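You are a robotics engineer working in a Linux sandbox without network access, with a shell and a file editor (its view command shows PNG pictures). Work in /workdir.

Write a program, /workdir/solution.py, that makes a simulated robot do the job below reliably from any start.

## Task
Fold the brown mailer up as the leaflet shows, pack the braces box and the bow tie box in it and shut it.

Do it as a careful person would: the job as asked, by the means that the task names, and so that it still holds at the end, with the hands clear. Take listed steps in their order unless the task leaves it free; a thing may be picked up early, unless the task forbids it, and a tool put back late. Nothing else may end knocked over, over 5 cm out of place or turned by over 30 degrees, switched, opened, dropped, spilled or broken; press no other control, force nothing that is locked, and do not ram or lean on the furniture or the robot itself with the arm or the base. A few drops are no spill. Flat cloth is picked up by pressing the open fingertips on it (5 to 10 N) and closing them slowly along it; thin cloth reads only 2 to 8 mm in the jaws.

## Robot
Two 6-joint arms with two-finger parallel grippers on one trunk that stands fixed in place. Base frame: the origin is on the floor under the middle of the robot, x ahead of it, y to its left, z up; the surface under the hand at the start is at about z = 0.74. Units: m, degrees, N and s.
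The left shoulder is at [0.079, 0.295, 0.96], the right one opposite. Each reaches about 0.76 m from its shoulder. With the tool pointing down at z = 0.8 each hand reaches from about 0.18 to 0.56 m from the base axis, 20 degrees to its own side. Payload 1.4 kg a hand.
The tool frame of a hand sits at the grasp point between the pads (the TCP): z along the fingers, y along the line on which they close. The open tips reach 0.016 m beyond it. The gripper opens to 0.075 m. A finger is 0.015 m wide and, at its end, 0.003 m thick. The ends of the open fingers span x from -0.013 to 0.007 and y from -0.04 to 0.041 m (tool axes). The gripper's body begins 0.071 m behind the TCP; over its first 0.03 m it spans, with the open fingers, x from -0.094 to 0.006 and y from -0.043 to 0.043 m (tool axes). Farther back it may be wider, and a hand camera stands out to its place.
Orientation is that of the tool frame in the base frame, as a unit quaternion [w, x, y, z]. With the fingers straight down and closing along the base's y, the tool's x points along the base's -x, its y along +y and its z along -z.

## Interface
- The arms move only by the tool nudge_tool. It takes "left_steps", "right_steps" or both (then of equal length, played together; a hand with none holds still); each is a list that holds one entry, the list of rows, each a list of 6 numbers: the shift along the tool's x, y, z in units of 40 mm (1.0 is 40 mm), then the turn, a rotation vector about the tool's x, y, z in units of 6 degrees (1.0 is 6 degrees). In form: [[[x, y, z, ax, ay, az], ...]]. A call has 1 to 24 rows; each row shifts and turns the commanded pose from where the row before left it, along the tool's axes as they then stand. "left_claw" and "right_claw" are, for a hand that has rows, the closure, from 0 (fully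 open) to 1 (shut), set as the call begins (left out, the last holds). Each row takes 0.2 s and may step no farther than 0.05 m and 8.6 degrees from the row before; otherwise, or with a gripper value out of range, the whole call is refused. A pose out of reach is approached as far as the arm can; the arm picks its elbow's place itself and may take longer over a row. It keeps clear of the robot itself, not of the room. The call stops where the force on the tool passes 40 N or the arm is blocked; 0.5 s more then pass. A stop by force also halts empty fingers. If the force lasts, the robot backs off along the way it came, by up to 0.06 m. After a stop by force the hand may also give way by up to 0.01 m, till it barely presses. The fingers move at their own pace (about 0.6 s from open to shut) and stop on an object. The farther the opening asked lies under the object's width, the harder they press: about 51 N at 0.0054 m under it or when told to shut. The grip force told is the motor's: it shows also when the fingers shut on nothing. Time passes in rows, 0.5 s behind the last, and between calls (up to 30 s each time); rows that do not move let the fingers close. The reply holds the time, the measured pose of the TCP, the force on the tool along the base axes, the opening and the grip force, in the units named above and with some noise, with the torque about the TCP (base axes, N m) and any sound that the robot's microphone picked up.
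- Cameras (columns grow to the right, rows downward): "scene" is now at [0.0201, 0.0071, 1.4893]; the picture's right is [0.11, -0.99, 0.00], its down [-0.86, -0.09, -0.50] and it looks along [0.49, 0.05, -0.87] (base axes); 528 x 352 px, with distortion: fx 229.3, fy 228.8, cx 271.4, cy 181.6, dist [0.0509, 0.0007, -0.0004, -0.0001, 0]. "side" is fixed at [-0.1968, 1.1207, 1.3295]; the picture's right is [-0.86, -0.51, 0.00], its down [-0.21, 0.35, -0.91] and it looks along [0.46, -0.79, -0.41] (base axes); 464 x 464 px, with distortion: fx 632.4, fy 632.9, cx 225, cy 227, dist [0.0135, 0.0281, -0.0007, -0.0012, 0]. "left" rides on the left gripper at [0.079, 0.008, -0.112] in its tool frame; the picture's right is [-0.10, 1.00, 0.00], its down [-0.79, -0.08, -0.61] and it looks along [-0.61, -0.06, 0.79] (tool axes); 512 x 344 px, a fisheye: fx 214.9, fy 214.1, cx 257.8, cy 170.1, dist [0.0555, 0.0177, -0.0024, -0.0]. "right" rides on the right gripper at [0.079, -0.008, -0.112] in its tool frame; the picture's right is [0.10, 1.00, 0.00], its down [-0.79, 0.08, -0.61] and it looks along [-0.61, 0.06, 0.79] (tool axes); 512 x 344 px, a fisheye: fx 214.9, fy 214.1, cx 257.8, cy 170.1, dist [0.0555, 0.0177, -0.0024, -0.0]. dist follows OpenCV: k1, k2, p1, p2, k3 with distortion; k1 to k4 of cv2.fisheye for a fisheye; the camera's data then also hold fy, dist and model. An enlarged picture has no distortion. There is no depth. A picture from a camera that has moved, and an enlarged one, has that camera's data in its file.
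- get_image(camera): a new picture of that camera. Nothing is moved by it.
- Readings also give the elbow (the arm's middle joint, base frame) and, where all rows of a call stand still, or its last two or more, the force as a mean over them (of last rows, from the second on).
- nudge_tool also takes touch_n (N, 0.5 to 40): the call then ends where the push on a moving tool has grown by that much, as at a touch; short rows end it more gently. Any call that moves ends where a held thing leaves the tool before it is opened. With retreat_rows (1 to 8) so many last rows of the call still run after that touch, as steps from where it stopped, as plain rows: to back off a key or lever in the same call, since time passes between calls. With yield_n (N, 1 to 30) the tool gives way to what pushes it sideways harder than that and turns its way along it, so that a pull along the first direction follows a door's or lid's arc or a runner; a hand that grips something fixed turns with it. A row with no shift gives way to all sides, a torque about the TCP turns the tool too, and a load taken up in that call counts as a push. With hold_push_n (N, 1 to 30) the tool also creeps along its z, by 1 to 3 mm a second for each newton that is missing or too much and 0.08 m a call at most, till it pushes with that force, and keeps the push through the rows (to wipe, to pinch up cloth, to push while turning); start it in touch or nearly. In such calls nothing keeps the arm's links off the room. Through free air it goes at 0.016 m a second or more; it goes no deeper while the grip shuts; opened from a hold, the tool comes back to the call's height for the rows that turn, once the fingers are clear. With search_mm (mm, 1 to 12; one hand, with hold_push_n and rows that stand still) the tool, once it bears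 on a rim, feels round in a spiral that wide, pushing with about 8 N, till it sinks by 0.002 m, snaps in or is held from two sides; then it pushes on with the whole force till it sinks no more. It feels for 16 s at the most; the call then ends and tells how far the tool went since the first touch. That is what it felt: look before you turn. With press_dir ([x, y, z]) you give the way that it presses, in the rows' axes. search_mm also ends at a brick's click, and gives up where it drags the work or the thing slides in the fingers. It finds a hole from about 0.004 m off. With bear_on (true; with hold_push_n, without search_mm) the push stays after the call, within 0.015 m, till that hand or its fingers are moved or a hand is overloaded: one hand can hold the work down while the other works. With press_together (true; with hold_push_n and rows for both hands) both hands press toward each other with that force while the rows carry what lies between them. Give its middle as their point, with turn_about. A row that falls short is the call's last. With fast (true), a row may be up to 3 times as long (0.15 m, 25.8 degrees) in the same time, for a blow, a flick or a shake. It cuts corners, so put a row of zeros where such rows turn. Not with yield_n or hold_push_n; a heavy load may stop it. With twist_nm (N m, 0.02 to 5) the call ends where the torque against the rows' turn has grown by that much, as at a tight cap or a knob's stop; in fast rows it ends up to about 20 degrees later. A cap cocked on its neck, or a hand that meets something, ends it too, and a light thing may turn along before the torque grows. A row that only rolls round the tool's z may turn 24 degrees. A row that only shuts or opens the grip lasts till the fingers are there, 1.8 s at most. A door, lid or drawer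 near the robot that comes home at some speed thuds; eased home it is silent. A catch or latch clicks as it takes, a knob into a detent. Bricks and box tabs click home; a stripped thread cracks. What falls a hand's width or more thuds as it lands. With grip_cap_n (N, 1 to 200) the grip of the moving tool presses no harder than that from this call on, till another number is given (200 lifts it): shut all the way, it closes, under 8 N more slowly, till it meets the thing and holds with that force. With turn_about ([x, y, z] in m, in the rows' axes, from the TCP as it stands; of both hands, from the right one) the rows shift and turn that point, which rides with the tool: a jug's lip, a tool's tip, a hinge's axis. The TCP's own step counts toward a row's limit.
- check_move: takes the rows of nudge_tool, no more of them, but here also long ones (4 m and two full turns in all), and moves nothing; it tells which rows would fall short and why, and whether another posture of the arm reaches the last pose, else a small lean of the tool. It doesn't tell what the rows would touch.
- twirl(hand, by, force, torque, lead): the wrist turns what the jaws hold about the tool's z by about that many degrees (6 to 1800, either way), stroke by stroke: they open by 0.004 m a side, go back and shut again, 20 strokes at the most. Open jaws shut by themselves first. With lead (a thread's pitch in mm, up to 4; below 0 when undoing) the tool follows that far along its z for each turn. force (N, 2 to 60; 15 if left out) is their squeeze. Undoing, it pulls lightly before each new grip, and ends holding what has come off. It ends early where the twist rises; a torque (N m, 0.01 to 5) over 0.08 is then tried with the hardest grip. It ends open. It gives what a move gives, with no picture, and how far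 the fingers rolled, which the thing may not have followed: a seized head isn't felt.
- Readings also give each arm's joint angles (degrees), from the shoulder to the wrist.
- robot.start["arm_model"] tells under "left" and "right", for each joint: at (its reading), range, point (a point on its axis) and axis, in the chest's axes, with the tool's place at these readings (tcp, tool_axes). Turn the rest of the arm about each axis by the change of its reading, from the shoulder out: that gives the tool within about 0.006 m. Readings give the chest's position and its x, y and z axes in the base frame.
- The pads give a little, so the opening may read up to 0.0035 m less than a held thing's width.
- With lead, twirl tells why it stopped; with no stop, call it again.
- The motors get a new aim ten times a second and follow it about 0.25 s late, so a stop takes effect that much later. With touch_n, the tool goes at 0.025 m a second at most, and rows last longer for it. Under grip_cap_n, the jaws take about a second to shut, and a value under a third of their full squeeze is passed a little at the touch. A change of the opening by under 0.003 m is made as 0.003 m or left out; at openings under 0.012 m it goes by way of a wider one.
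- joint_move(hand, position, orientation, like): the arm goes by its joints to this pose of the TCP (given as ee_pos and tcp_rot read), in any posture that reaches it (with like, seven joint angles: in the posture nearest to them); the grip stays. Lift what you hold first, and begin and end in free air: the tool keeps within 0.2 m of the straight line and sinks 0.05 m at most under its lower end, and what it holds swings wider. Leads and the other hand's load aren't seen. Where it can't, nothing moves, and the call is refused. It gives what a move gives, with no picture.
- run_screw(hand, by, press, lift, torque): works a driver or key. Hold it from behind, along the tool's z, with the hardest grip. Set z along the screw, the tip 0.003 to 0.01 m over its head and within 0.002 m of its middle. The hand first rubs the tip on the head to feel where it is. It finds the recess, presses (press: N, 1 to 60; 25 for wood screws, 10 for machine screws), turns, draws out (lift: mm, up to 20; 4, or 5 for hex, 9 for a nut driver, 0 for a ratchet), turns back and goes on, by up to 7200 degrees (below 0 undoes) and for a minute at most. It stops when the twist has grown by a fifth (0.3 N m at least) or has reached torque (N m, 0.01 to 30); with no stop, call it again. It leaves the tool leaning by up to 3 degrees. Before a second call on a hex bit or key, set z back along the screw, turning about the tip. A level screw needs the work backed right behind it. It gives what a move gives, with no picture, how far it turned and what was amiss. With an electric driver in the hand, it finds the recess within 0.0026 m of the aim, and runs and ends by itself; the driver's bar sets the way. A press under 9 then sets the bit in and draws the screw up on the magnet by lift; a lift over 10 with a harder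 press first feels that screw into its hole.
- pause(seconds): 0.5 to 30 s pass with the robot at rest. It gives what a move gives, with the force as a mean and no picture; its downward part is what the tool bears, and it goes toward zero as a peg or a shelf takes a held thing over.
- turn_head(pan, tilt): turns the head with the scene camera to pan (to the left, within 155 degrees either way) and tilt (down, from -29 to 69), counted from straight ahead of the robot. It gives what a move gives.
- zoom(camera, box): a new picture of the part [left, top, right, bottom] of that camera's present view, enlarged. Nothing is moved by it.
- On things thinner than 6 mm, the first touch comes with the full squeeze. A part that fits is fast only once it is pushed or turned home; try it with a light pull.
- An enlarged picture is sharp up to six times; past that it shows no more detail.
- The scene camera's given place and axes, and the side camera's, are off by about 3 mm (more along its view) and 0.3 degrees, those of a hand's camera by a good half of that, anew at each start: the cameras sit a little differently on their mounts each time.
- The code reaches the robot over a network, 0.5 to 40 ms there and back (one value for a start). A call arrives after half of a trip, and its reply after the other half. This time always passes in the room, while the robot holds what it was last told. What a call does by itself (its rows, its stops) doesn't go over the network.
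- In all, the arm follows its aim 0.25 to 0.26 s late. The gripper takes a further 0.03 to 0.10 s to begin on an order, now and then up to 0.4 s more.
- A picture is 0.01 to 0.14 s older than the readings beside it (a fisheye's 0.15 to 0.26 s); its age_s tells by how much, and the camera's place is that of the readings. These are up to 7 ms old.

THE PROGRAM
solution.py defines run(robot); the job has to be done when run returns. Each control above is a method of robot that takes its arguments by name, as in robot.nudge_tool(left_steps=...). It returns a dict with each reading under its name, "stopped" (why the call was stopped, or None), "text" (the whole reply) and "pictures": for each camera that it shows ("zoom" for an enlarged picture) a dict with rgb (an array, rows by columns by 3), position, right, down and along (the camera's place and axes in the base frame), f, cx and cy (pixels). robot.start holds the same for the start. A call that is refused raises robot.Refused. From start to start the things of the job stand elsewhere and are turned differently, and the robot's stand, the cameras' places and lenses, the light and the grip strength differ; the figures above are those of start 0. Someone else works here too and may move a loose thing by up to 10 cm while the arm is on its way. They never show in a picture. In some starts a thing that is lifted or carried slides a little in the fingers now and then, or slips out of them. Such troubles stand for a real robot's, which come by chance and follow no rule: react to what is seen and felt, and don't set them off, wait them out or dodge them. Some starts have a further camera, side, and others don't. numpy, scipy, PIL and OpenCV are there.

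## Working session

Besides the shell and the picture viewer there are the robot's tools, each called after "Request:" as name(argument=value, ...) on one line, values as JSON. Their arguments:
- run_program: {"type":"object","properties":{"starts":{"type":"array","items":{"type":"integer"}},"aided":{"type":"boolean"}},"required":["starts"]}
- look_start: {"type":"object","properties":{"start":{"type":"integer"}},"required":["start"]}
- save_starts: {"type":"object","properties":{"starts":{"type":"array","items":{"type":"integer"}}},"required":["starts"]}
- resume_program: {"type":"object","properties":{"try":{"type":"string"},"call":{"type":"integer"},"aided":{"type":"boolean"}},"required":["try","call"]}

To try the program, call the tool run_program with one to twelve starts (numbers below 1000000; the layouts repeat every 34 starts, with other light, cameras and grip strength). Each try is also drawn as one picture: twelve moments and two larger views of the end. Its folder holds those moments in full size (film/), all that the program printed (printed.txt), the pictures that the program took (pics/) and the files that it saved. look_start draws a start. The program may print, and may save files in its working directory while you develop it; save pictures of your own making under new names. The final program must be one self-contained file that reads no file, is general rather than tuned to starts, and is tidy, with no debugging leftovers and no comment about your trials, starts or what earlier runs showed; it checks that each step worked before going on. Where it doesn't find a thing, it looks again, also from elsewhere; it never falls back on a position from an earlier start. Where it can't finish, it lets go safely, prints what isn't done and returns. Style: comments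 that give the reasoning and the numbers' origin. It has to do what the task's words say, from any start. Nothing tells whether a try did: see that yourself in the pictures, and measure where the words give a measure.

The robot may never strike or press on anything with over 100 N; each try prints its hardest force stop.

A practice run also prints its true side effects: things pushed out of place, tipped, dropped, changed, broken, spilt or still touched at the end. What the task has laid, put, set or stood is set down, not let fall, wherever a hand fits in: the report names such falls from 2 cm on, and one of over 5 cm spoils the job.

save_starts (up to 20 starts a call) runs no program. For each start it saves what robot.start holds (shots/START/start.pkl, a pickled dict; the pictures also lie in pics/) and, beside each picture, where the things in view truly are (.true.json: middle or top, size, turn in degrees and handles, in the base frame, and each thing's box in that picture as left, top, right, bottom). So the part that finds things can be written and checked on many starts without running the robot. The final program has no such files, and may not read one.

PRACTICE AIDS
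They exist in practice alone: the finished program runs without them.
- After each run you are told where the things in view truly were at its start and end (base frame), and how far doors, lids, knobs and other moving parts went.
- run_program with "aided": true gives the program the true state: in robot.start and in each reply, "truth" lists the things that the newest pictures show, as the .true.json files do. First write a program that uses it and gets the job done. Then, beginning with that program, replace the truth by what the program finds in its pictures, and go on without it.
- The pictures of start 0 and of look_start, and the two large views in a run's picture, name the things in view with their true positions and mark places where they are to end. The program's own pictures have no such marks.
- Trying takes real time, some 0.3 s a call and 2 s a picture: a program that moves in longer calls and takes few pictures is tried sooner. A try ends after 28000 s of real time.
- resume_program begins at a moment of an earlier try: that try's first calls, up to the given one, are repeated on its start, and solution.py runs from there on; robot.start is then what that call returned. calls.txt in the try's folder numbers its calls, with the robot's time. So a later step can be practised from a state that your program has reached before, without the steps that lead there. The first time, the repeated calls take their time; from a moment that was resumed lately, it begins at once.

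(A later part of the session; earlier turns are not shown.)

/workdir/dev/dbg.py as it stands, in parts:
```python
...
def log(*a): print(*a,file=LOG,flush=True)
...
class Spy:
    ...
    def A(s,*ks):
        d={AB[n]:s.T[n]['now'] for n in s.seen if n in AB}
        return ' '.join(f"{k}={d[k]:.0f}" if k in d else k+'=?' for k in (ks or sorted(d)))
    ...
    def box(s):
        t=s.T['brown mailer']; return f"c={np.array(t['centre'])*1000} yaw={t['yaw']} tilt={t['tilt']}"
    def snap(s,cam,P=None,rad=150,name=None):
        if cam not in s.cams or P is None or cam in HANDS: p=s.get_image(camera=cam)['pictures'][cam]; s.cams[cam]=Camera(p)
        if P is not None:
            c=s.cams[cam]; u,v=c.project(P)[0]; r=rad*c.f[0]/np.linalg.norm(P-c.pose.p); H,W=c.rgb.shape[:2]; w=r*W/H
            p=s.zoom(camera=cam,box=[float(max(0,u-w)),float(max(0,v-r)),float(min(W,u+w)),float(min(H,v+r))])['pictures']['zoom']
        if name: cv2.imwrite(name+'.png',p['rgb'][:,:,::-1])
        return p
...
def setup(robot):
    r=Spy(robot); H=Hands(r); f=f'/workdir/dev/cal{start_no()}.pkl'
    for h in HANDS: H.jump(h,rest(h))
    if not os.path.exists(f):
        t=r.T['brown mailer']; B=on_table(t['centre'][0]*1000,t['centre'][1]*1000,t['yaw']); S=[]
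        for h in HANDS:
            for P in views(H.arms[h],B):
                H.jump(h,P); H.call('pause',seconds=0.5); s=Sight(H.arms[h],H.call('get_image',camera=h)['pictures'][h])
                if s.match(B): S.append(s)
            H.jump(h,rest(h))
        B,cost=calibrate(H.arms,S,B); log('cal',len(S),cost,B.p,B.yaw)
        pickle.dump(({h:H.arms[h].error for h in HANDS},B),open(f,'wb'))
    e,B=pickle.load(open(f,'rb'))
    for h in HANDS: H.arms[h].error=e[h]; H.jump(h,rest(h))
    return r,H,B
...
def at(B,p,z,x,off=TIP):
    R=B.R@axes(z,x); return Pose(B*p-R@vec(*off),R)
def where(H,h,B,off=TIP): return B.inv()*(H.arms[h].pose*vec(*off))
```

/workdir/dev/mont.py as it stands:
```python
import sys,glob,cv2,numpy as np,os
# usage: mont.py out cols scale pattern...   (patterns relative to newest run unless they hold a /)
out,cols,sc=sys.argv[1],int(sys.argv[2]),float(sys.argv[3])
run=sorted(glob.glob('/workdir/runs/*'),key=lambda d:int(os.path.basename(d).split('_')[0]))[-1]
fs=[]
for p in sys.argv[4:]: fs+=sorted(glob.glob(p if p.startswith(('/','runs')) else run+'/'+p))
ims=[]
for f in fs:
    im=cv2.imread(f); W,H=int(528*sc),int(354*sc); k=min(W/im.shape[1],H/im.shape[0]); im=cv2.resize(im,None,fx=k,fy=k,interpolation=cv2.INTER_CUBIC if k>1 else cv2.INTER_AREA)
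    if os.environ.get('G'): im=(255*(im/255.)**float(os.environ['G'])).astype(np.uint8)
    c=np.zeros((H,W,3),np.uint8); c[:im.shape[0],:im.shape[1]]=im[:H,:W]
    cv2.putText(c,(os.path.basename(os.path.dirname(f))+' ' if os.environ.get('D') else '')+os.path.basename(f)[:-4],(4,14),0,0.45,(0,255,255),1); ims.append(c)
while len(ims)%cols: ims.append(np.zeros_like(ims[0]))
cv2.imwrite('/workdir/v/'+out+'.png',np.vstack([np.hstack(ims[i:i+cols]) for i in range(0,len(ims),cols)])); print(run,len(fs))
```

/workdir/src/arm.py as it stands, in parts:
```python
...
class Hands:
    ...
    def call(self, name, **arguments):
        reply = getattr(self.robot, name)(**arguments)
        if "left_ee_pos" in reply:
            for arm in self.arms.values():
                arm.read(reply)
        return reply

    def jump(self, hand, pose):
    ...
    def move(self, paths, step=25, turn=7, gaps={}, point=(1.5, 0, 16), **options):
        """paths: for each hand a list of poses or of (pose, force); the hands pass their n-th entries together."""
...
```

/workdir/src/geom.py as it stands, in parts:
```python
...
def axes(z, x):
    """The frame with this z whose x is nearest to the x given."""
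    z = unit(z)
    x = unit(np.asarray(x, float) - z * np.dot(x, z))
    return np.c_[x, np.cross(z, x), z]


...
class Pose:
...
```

```bash
cd /workdir; W=260 dev/L; G=0.5 python3 dev/mont.py m 3 0.9 's??.png'
```

```text
0 [-220.5  -46.6   -0.8] [-3.   2.6  0.2] [0.0, -0.0, -0.0]
4 [-220.2  -46.4    2.5] [-2.8  0.4 -1.4] [1.2, 0.3, 0.1]
8 [-220.1  -46.3    6.7] [-3.3  0.7 -1.4] [2.1, 1.2, 1.0]
12 [-219.7  -46.5   11.3] [-2.7  0.2 -2.6] [3.3, 2.1, 1.8]
16 [-219.3  -46.5   15.9] [-3.6  0.1 -2.2] [4.2, 3.2, 2.9]
20 [-218.4  -46.6   19.5] [-3.3  1.1 -1.8] [4.9, 4.1, 3.7]
23 [-217.8  -46.9   22.4] [-2.8  1.5 -0.7] [4.9, 5.5, 5.1]
26 [-217.4  -46.9   25.2] [-4.  -0.7 -2. ] [6.0, 5.5, 5.1]
29 [-216.5  -46.8   27.7] [-4.7  1.5  0. ] [6.0, 6.7, 6.3]
/workdir/runs/025_start18 9
```

View /workdir/v/m.png

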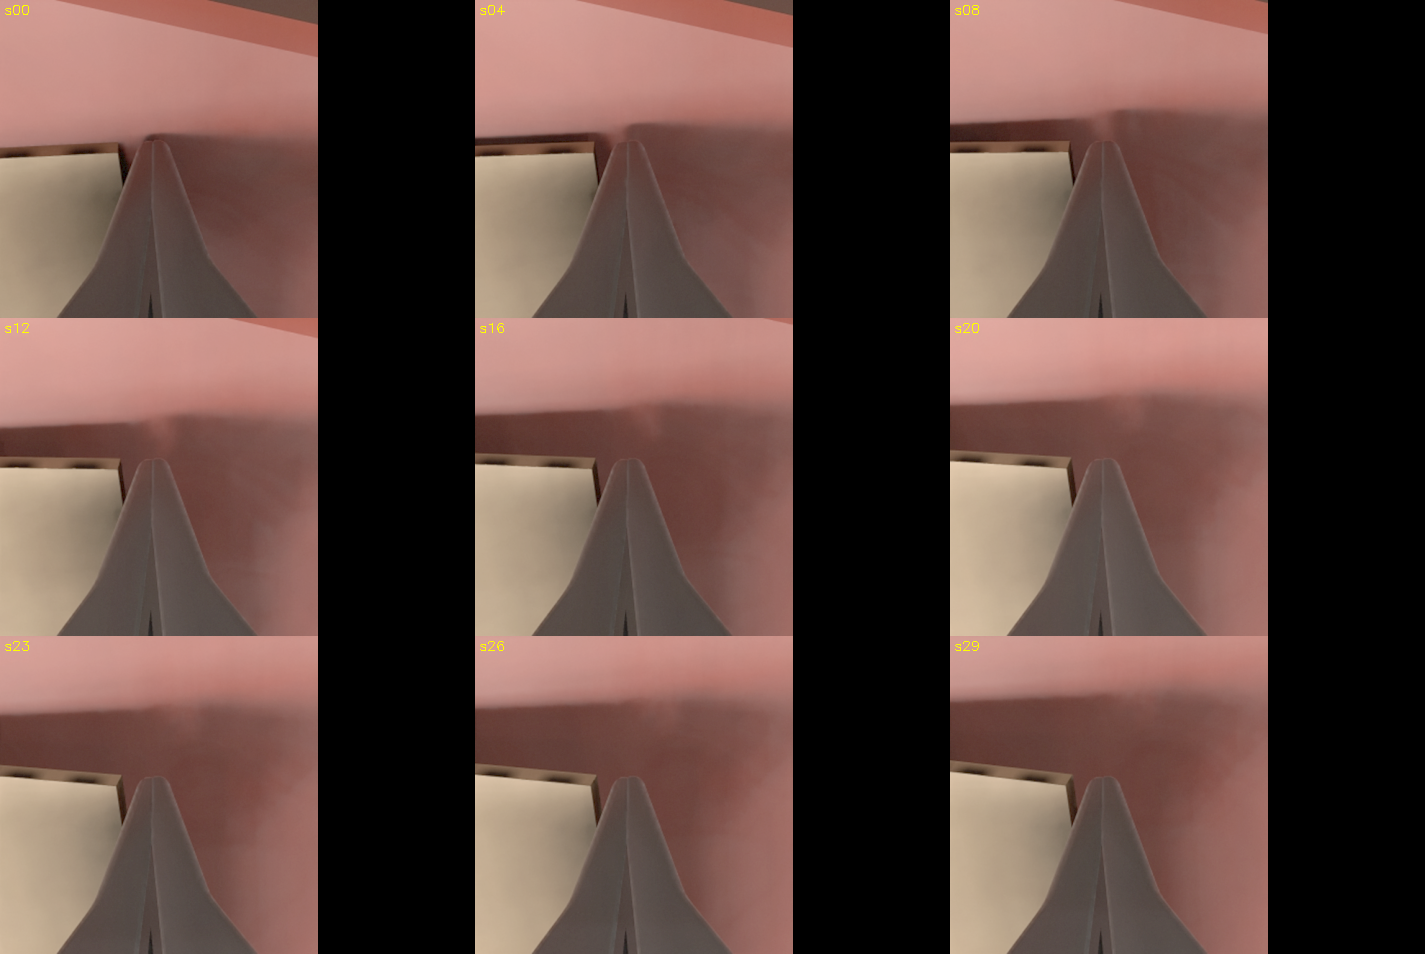

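```bash
cd /workdir; cat > solution.py <<'E'
import sys; sys.path.insert(0,'/workdir/dev')
from dbg import *
def run(robot):
    r,H,B=setup(robot)
    H.call('turn_head',pan=0,tilt=60)
    hold=lambda z:at(B,(-45,0,z),(0.3,0,-1),(0,-1,0))
    H.jump('left',hold(80)); H.move({'left':[hold(8)]},gaps={'left':0})
    H.move({'left':(hold(3),-25*UP)})
    F=lambda fx,fz:B.R@vec(-fx,0,fz)
    ks=('ro','rt','ri'); g=54
    r.snap('scene',B*(150,0,20),150)
    hz=lambda:round(sum(r.a(k)*l for k,l in zip(ks,(124,63,56)))/57.3,1)
    R0=axes((0,0,-1),(-1,0,0)); s=np.sign(R0[1,1]); o1=vec(7,s*(g/2+1),16); o2=vec(7,-s*(g/2+1),16)
    def L(x,z,t=0,roll=0,yaw=0,y=9,o=o1):
        R=B.R@rot((0,0,yaw))@rot((0,t,0))@rot((roll,0,0))@R0; return Pose(B*(x,y,z)-R@o,R)
    mv=lambda *w,o=o1,**k:H.move({'right':list(w)},point=o,**k)
    rep=lambda *t:log(*t,where(H,'right',B,o1),where(H,'right',B,o2),B.R.T@H.arms['right'].force,r.A(*ks),hz())
    H.jump('right',L(230,60))
    for t in (0,-8,-16,8):
        mv(L(226,12,t,2,5),L(224,5,t,2,5),gaps={'right':g})
        mv((L(220,0,t,0,5),F(0,-3)),(L(218,0,t,0,5),F(3,-3)),(L(218,0,t,0,5),F(3,-3)),step=3); rep('touch',t)
        mv((L(218,0,t,0,5),F(3,0)),(L(218,14,t,12,5),F(3,0)),step=1.5); rep('lift')
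        if hz()>8: break
    else: return
    mv((L(218,14,t,12,-3),F(3,0)),turn=2); rep('transfer'); r.snap('scene',B*(170,0,20),100,'s0')
    def step(x,z,t,fx=0,roll=12):
        mv((L(x,z,t,roll,-3,-45,o2),F(fx,0)),step=5,turn=4,o=o2); rep()
    for a in ((210,5,30,2),(205,14,40,1),(195,28,50,0),(180,36,50),(160,40,50),(140,44,50),(110,46,50),(90,46,50)): step(*a)
    r.snap('scene',B*(100,0,20),120,'s1')
    if hz()<10: return
    for a in ((100,46,50),(110,46,50),(120,46,50),(135,42,50),(150,36,50),(170,25,50),(200,12,50),(230,12,50)): step(*a)
    r.snap('scene',B*(100,0,20),120,'s2')
    for t in (10,30): H.call('pause',seconds=t); rep('paused',r.box())
E
```

```text
(no output)
```

Request:
run_program(starts=[18], aided=true)

```text
start 18: the program ran to its end; ended at 85 s after 39 calls; force stops 0; side effects: wj mailer is still touched; wj braces is still touched; picture: runs/026_start18/film.png
truly, at the start (base frame, m): brown mailer middle [0.39, -0.023, 0.741], turned -71.0 degrees; braces box middle [0.448, -0.342, 0.749], turned 10.0 degrees; brown mailer inside top [0.394, -0.022, 0.743], turned -71.0 degrees; bow tie box middle [0.579, 0.23, 0.749], turned -99.0 degrees; brown mailer right front ear middle [0.347, -0.16, 0.741], turned to -0.0 degrees (shut 90.0, open 0.0); brown mailer right outer wall middle [0.431, -0.141, 0.741], turned to -0.0 degrees (shut 90.0, open 0.0); brown mailer right wall top middle [0.442, -0.173, 0.741], turned to 0.0 degrees (shut 90.0, open 0.0); brown mailer right inner wall middle [0.452, -0.204, 0.741], turned to 0.0 degrees (shut 90.0, open 0.0); brown mailer front wall middle [0.308, -0.052, 0.741], turned to 0.0 degrees (shut 90.0, open 0.0); brown mailer right back ear middle [0.509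, -0.104, 0.741], turned to 0.0 degrees (shut 90.0, open 0.0); brown mailer back wall middle [0.473, 0.005, 0.741], turned to -0.0 degrees (shut 90.0, open 0.0); brown mailer left front ear middle [0.272, 0.057, 0.741], turned to -0.0 degrees (shut 90.0, open 0.0); brown mailer right lid wing middle [0.588, -0.066, 0.741], turned to 0.0 degrees (shut 90.0, open 0.0); brown mailer left outer wall middle [0.35, 0.094, 0.741], turned to -0.0 degrees (shut 90.0, open 0.0); brown mailer lid middle [0.553, 0.033, 0.741], turned to -0.0 degrees (shut 90.0, open 0.0); brown mailer left back ear middle [0.434, 0.113, 0.741], turned to 0.0 degrees (shut 90.0, open 0.0)
truly, at the end (base frame, m): brown mailer middle [0.39, -0.023, 0.741], turned -71.0 degrees; braces box middle [0.446, -0.355, 0.749], turned 5.0 degrees; brown mailer inside top [0.394, -0.022, 0.743], turned -71.0 degrees; bow tie box middle [0.579, 0.23, 0.749], turned -99.0 degrees; brown mailer left outer wall middle [0.35, 0.094, 0.742], turned to 0.0 degrees (shut 90.0, open 0.0); brown mailer right inner wall middle [0.443, -0.176, 0.812], turned to 1.2 degrees (shut 90.0, open 0.0); brown mailer right wall top middle [0.435, -0.154, 0.788], turned to 0.9 degrees (shut 90.0, open 0.0); brown mailer left wall top middle [0.339, 0.126, 0.742], turned to -0.0 degrees (shut 90.0, open 0.0); brown mailer left back ear middle [0.434, 0.113, 0.742], turned to 0.0 degrees (shut 90.0, open 0.0); brown mailer back wall middle [0.473, 0.005, 0.741], turned to 0.0 degrees (shut 90.0, open 0.0); brown mailer front wall middle [0.308, -0.052, 0.742], turned to 0.0 degrees (shut 90.0, open 0.0); brown mailer left front ear middle [0.272, 0.057, 0.742], turned to 0.0 degrees (shut 90.0, open 0.0); brown mailer right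 outer wall middle [0.428, -0.132, 0.763], turned to 45.6 degrees (shut 90.0, open 0.0); brown mailer left inner wall middle [0.328, 0.157, 0.742], turned to -0.0 degrees (shut 90.0, open 0.0); brown mailer right front ear middle [0.347, -0.16, 0.742], turned to 0.0 degrees (shut 90.0, open 0.0); brown mailer right back ear middle [0.509, -0.104, 0.742], turned to 0.0 degrees (shut 90.0, open 0.0)
truly, parts that move: brown mailer right front ear turns from 90 (shut) to 0 (open) degrees: -0 at the start, -0 to -0 on the way, 0 at the end; brown mailer right outer wall turns from 90 (shut) to 0 (open) degrees: -0 at the start, -0 to 94.7 on the way, 45.6 at the end; brown mailer right wall top turns from 90 (shut) to 0 (open) degrees: 0 at the start, 0 to 10.1 on the way, 0.9 at the end; brown mailer right inner wall turns from 90 (shut) to 0 (open) degrees: 0 at the start, 0 to 9.2 on the way, 1.2 at the end; brown mailer front wall turns from 90 (shut) to 0 (open) degrees: 0 at the start, 0 to 0 on the way, 0 at the end; brown mailer right back ear turns from 90 (shut) to 0 (open) degrees: 0 at the start, 0 to 0 on the way, 0 at the end; brown mailer back wall turns from 90 (shut) to 0 (open) degrees: -0 at the start, -0 to -0 on the way, 0 at the end; brown mailer left front ear turns from 90 (shut) to 0 (open) degrees: -0 at the start, -0 to -0 on the way, 0 at the end
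```

```bash
cd /workdir; W=260 dev/L; G=0.7 python3 dev/mont.py m 3 0.9 's?.png'
```

```text
touch 0 [217.5   6.9  -0.8] [222.7 -48.8  -0.4] [ 3.  -2.1  2.2] ro=0 rt=-0 ri=-0 0.0
lift [214.2   7.2  13. ] [218.9 -47.5   1.7] [ 1.4  3.5 -2. ] ro=0 rt=1 ri=1 2.2
touch -8 [218.3   6.9  -1.1] [223.4 -48.9  -0.7] [ 3.7 -3.5  1.2] ro=0 rt=1 ri=1 2.8
lift [217.9   8.8  12.7] [224.2 -45.7   1.6] [ 3.4  3.2 -1.4] ro=5 rt=3 ri=2 15.6
transfer [218.7   8.7  13.2] [218.8 -46.2   1.8] [4.3 0.  0.1] ro=5 rt=3 ri=3 16.2
[220.9   8.   17.5] [212.3 -46.6   8.3] [ 2.1 -1.9 10.8] ro=6 rt=4 ri=4 20.3
[222.1   7.7  29.4] [211.2 -46.7  22.5] [ 8.1 -0.3 28.4] ro=9 rt=6 ri=5 30.4
[210.6   9.6  51.2] [196.4 -44.4  47.6] [ 8.8  0.1 29.3] ro=19 rt=10 ri=9 60.3
[194.2   9.2  55.3] [180.2 -44.8  51.2] [ 9.   1.2 20.9] ro=27 rt=8 ri=7 73.3
[174.5   9.   55.6] [160.9 -45.2  51.1] [ 8.9  0.3 17. ] ro=36 rt=6 ri=5 89.2
[153.6   8.6  56.5] [140.8 -45.6  51.2] [ 7.6 -0.5 11.4] ro=48 rt=4 ri=2 110.0
[119.2   9.3  63.7] [106.4 -44.9  57.5] [3.7 0.1 4.2] ro=79 rt=1 ri=1 172.6
[102.3  10.6  59.1] [ 89.5 -43.6  52.9] [5.8 1.4 9.6] ro=95 rt=1 ri=1 207.2
[108.7  10.   59.9] [ 95.9 -44.2  54. ] [-3.  -1.8  5.5] ro=92 rt=1 ri=1 200.3
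[119.4   9.2  60.1] [106.5 -45.   54.3] [-2.7 -1.   4.7] ro=80 rt=1 ri=1 176.5
[128.8   9.3  60.3] [115.9 -44.9  54.5] [-1.4 -1.3  3.7] ro=72 rt=1 ri=1 157.4
[142.1   8.9  60.1] [128.4 -45.2  55.7] [-4.8 -1.1  9.4] ro=62 rt=1 ri=1 137.3
[154.    9.8  61. ] [139.2 -44.1  58.4] [-4.9 -0.5 11.7] ro=57 rt=1 ri=1 125.0
[170.1   9.6  63.6] [154.3 -44.1  63.1] [-8.3 -1.5 20.8] ro=51 rt=1 ri=1 112.0
[195.4  11.6  67.9] [179.  -41.9  67.5] [-9.8 -2.3 29.3] ro=46 rt=1 ri=1 100.9
[227.4  14.8  68.2] [209.8 -38.4  67.8] [-10.1  -2.2  27.3] ro=46 rt=1 ri=1 100.9
paused c=[390. -23. 741.] yaw=-71.0 tilt=0 [228.9  14.9  67.7] [211.3 -38.2  67.4] [-4.1  1.3 26.7] ro=46 rt=1 ri=1 100.9
paused c=[390. -23. 741.] yaw=-71.0 tilt=0 [230.6  13.9  66.7] [213.2 -39.3  66.2] [-1.6  0.3 28.3] ro=46 rt=1 ri=1 100.8
/workdir/runs/026_start18 3
```

```bash
cd /workdir; ls; wc -l src/* dev/*.py; cat src/geom.py src/arm.py
```

```text
dev
geo.py
pics
runs
shots
solution.py
src
start0
v
      0 src/__pycache__
    163 src/arm.py
     84 src/geom.py
    156 src/see.py
    159 dev/base.py
     27 dev/c1.py
     36 dev/c2.py
     12 dev/c3.py
     35 dev/c4.py
     22 dev/c5.py
     74 dev/dbg.py
     18 dev/k1.py
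     14 dev/mont.py
     28 dev/t1.py
     10 dev/t2.py
      9 dev/t3.py
     66 dev/vis.py
    913 total
import numpy as np
import cv2
from scipy.ndimage import map_coordinates
from scipy.optimize import least_squares
from scipy.spatial.transform import Rotation

# Lengths are in mm and angles in degrees, except in the robot's own calls.
TABLE = 740.0
HANDS = ("left", "right")
UP = np.array([0.0, 0.0, 1.0])


def vec(*v):
    return np.array(v, float)


def unit(v):
    v = np.asarray(v, float)
    return v / np.linalg.norm(v)


def cos(a):
    return np.cos(np.radians(a))


def sin(a):
    return np.sin(np.radians(a))


def rot(v):
    """Rotation matrix of a rotation vector in degrees."""
    return cv2.Rodrigues(np.radians(np.asarray(v, float)))[0]


def rotvec(R):
    return np.degrees(cv2.Rodrigues(np.ascontiguousarray(R))[0].ravel())


def square_up(M):
    U, _, V = np.linalg.svd(M)
    return U @ V


def axes(z, x):
    """The frame with this z whose x is nearest to the x given."""
    z = unit(z)
    x = unit(np.asarray(x, float) - z * np.dot(x, z))
    return np.c_[x, np.cross(z, x), z]


def wrap(a):
    return (a + 180) % 360 - 180


class Pose:
    def __init__(self, p=(0, 0, 0), R=np.eye(3)):
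        self.p, self.R = np.array(p, float), np.array(R, float)

    def __mul__(self, other):
        if isinstance(other, Pose):
            return Pose(self.p + self.R @ other.p, self.R @ other.R)
        return self.p + np.asarray(other, float) @ self.R.T

    def inv(self):
        return Pose(-self.R.T @ self.p, self.R.T)

    def shifted(self, d):
        return Pose(self.p + d, self.R)

    def towards(self, other, t):
        return Pose(self.p + t * (other.p - self.p), self.R @ rot(t * rotvec(self.R.T @ other.R)))

    @property
    def yaw(self):
        return np.degrees(np.arctan2(self.R[1, 0], self.R[0, 0]))


def on_table(x, y, yaw):
    return Pose((x, y, TABLE), rot((0, 0, yaw)))


def turn_about(point, v):
    R = rot(v)
    return Pose(point - R @ np.asarray(point, float), R)
from geom import *
# ---
JOINTS = [0, 1, 3, 4, 5, 6]  # the third of the seven entries is a dummy
STIFFNESS = vec(300, 350, 300, 14, 14, 9)  # N m per rad, from force readings against lag
# Error model of an arm, as (mean, spread): joint zeros, camera mount (shift, turn),
# shoulder mount (shift, turn) and the give of four joints per N m of their own weight.
ERROR_MEAN = np.r_[np.zeros(6), 0, 0, 1, 0, -0.1, 0, 0, 0, -2.5, 0, -1.05, 0, 0.03, 0.12, 0.53, 0.85]
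ERROR_SPREAD = np.r_[1, 1, 1, 2.5, 2.5, 2.5, 2, 2, 2, .15, .15, .15, 6, 4, 2, .2, .3, .2, .03, .06, .12, .2]


class Arm:
    def __init__(self, name, start):
        model, chest = start["arm_model"][name], 1000 * vec(*start["chest position"])
        self.name, self.side = name, 1 if name == "left" else -1
        self.zero = np.array(model["at"])[JOINTS]
        self.low, self.high = np.array(model["range"])[JOINTS].T
        self.points = 1000 * np.array(model["point"])[JOINTS] + chest
        self.axes = np.array([unit(model["axis"][j]) for j in JOINTS])
        self.tool = Pose(1000 * np.array(model["tcp"]) + chest, square_up(np.array(model["tool_axes"]).T))
        self.error = ERROR_MEAN.copy()

    def chain(self, q):
        R, t, A, P = np.eye(3), np.zeros(3), np.zeros((6, 3)), np.zeros((6, 3))
        for j, turn in enumerate(self.axes * (q - self.zero)[:, None]):
            A[j], P[j] = R @ self.axes[j], R @ self.points[j] + t
            R = R @ rot(turn)
            t = P[j] - R @ self.points[j]
        return Pose(t, R) * self.tool, A, P

    def solve(self, pose, q, rounds=40):
        """Joint angles for a pose, and by how much it is missed (mm; 1 degree counts as 2.6)."""
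        for _ in range(rounds):
            now, A, P = self.chain(q)
            e = np.r_[pose.p - now.p, 150 * np.radians(rotvec(pose.R @ now.R.T))]
            if e @ e < 1e-3:
                break
            J = np.vstack([np.cross(A, now.p - P).T, 150 * A.T])
            dq = np.degrees(np.linalg.solve(J.T @ J + 10 * np.eye(6), J.T @ e))
            q = np.clip(q + dq * min(1, 25 / np.abs(dq).max()), self.low - 10, self.high + 10)
        return q, np.linalg.norm(e)

    def weight_torque(self, q):
        tool, A, P = self.chain(q)
        centres = np.vstack([(P[1:5] + P[2:6]) / 2, tool * (-35, 0, -100)])
        masses = vec(1.4, 1.0, 0.45, 0.4, 0.75)
        return vec(*[A[j] @ np.cross(masses[j - 1:] @ (centres[j - 1:] - P[j]), -9.81e-3 * UP) for j in range(1, 5)])

    def bend(self, torque, error):
        return error[:6] + np.r_[0, error[18:] * torque, 0]

    def mount(self, error):
        return turn_about(self.points[0], error[15:18]).shifted(error[12:15])

    def true_pose(self, q, error=None, torque=None):
        error = self.error if error is None else error
        torque = self.weight_torque(q) if torque is None else torque
        return self.mount(error) * self.chain(q + self.bend(torque, error))[0]

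    def joints_for(self, pose, q):
        """The readings at which the tool truly is at this pose, and the miss."""
        q, miss = self.solve(self.mount(self.error).inv() * pose, q)
        return q - self.bend(self.weight_torque(q), self.error), miss

    def margin(self, q):
        return min((q - self.low).min(), (self.high - q).min())

    def first_guess(self, pose):
        d = pose.p - self.points[0]
        q = vec(np.degrees(np.arctan2(d[1], d[0])) * self.axes[0, 2], 35, 85, 60, 90, 0)
        return q

    def give(self, q, point, force):
        """Joint lead with which the tool's point pushes with this force."""
        tool, A, P = self.chain(q)
        return np.degrees(np.cross(A, tool * point - P) @ force / 1000 / STIFFNESS)

    def read(self, reply):
        w, x, y, z = reply[self.name + "_tcp_rot"]
        reading = Pose(1000 * vec(*reply[self.name + "_ee_pos"]), Rotation.from_quat([x, y, z, w]).as_matrix())
        self.reading = reading
        self.q = self.solve(reading, np.array(reply[self.name + "_joint angles"])[JOINTS])[0]
        self.force = vec(*reply[self.name + "_ft_force"])
        self.gap = 1000 * reply[self.name + "_finger_gap"]

    @property
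    def pose(self):
        return self.true_pose(self.q)


class Stopped(Exception):
    pass


class Hands:
    """Moves the arms along paths given in true poses."""

    def __init__(self, robot):
        self.robot = robot
        self.arms = {h: Arm(h, robot.start) for h in HANDS}
        for arm in self.arms.values():
            arm.read(robot.start)
            self.forget_aim(arm)

    def forget_aim(self, arm):
        arm.command, arm.aim, arm.aim_q, arm.push = arm.reading, arm.pose, arm.q, np.zeros(3)

    def call(self, name, **arguments):
        reply = getattr(self.robot, name)(**arguments)
        if "left_ee_pos" in reply:
            for arm in self.arms.values():
                arm.read(reply)
        return reply

    def jump(self, hand, pose):
        arm = self.arms[hand]
        q, _ = arm.joints_for(pose, arm.first_guess(pose))
        command = arm.chain(q)[0]
        x, y, z, w = Rotation.from_matrix(command.R).as_quat()
        reply = self.call("joint_move", hand=hand, position=(command.p / 1000).tolist(), orientation=[w, x, y, z],
                          like=np.insert(q, 2, 0).tolist())
        arm.command, arm.aim, arm.aim_q, arm.push = command, pose, q, np.zeros(3)
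        return reply

    def move(self, paths, step=25, turn=7, gaps={}, point=(1.5, 0, 16), **options):
        """paths: for each hand a list of poses or of (pose, force); the hands pass their n-th entries together."""
        paths = {h: [w if isinstance(w, tuple) else (w, np.zeros(3)) for w in (p if isinstance(p, list) else [p])]
                 for h, p in paths.items()}
        rows = {h: [] for h in paths}
        last = {h: (self.arms[h].aim, self.arms[h].push) for h in paths}
        q = {h: self.arms[h].aim_q for h in paths}
        for i in range(max(map(len, paths.values()))):
            goal = {h: p[min(i, len(p) - 1)] for h, p in paths.items()}
            n = max(max(np.linalg.norm(goal[h][0].p - last[h][0].p) / step,
                        np.linalg.norm(rotvec(last[h][0].R.T @ goal[h][0].R)) / turn,
                        np.linalg.norm(goal[h][1] - last[h][1]) / 3, 1) for h in paths)
            n = int(np.ceil(n - 1e-6))
            for h in paths:
                arm, shift = self.arms[h], Pose(point)
                for t in np.arange(1, n + 1) / n:
                    pose = (last[h][0] * shift).towards(goal[h][0] * shift, t) * shift.inv()
                    push = (1 - t) * last[h][1] + t * np.asarray(goal[h][1], float)
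                    q[h], miss = arm.joints_for(pose, q[h])
                    if miss > 1 or arm.margin(q[h]) < -1:
                        raise Stopped(f"the {h} hand cannot reach there {q[h].round()} {miss:.1f}")
                    rows[h].append((arm.chain(q[h] + arm.give(q[h], point, push))[0], pose, q[h], push))
            last = goal
        for first in range(0, len(rows[h]), 24):
            arguments = dict(options)
            for h in paths:
                arm, steps = self.arms[h], []
                for command, arm.aim, arm.aim_q, arm.push in rows[h][first:first + 24]:
                    d = arm.command.inv() * command
                    steps.append(np.r_[d.p / 40, rotvec(d.R) / 6].tolist())
                    arm.command = command
                arguments[h + "_steps"] = [steps]
                if h in gaps:
                    arguments[h + "_claw"] = float(np.clip(1 - gaps[h] / 75, 0, 1))
            reply = self.call("nudge_tool", **arguments)
            if reply["stopped"]:
                for h in paths:
                    self.forget_aim(self.arms[h])
                break
        return replywc: src/__pycache__: Is a directory
```

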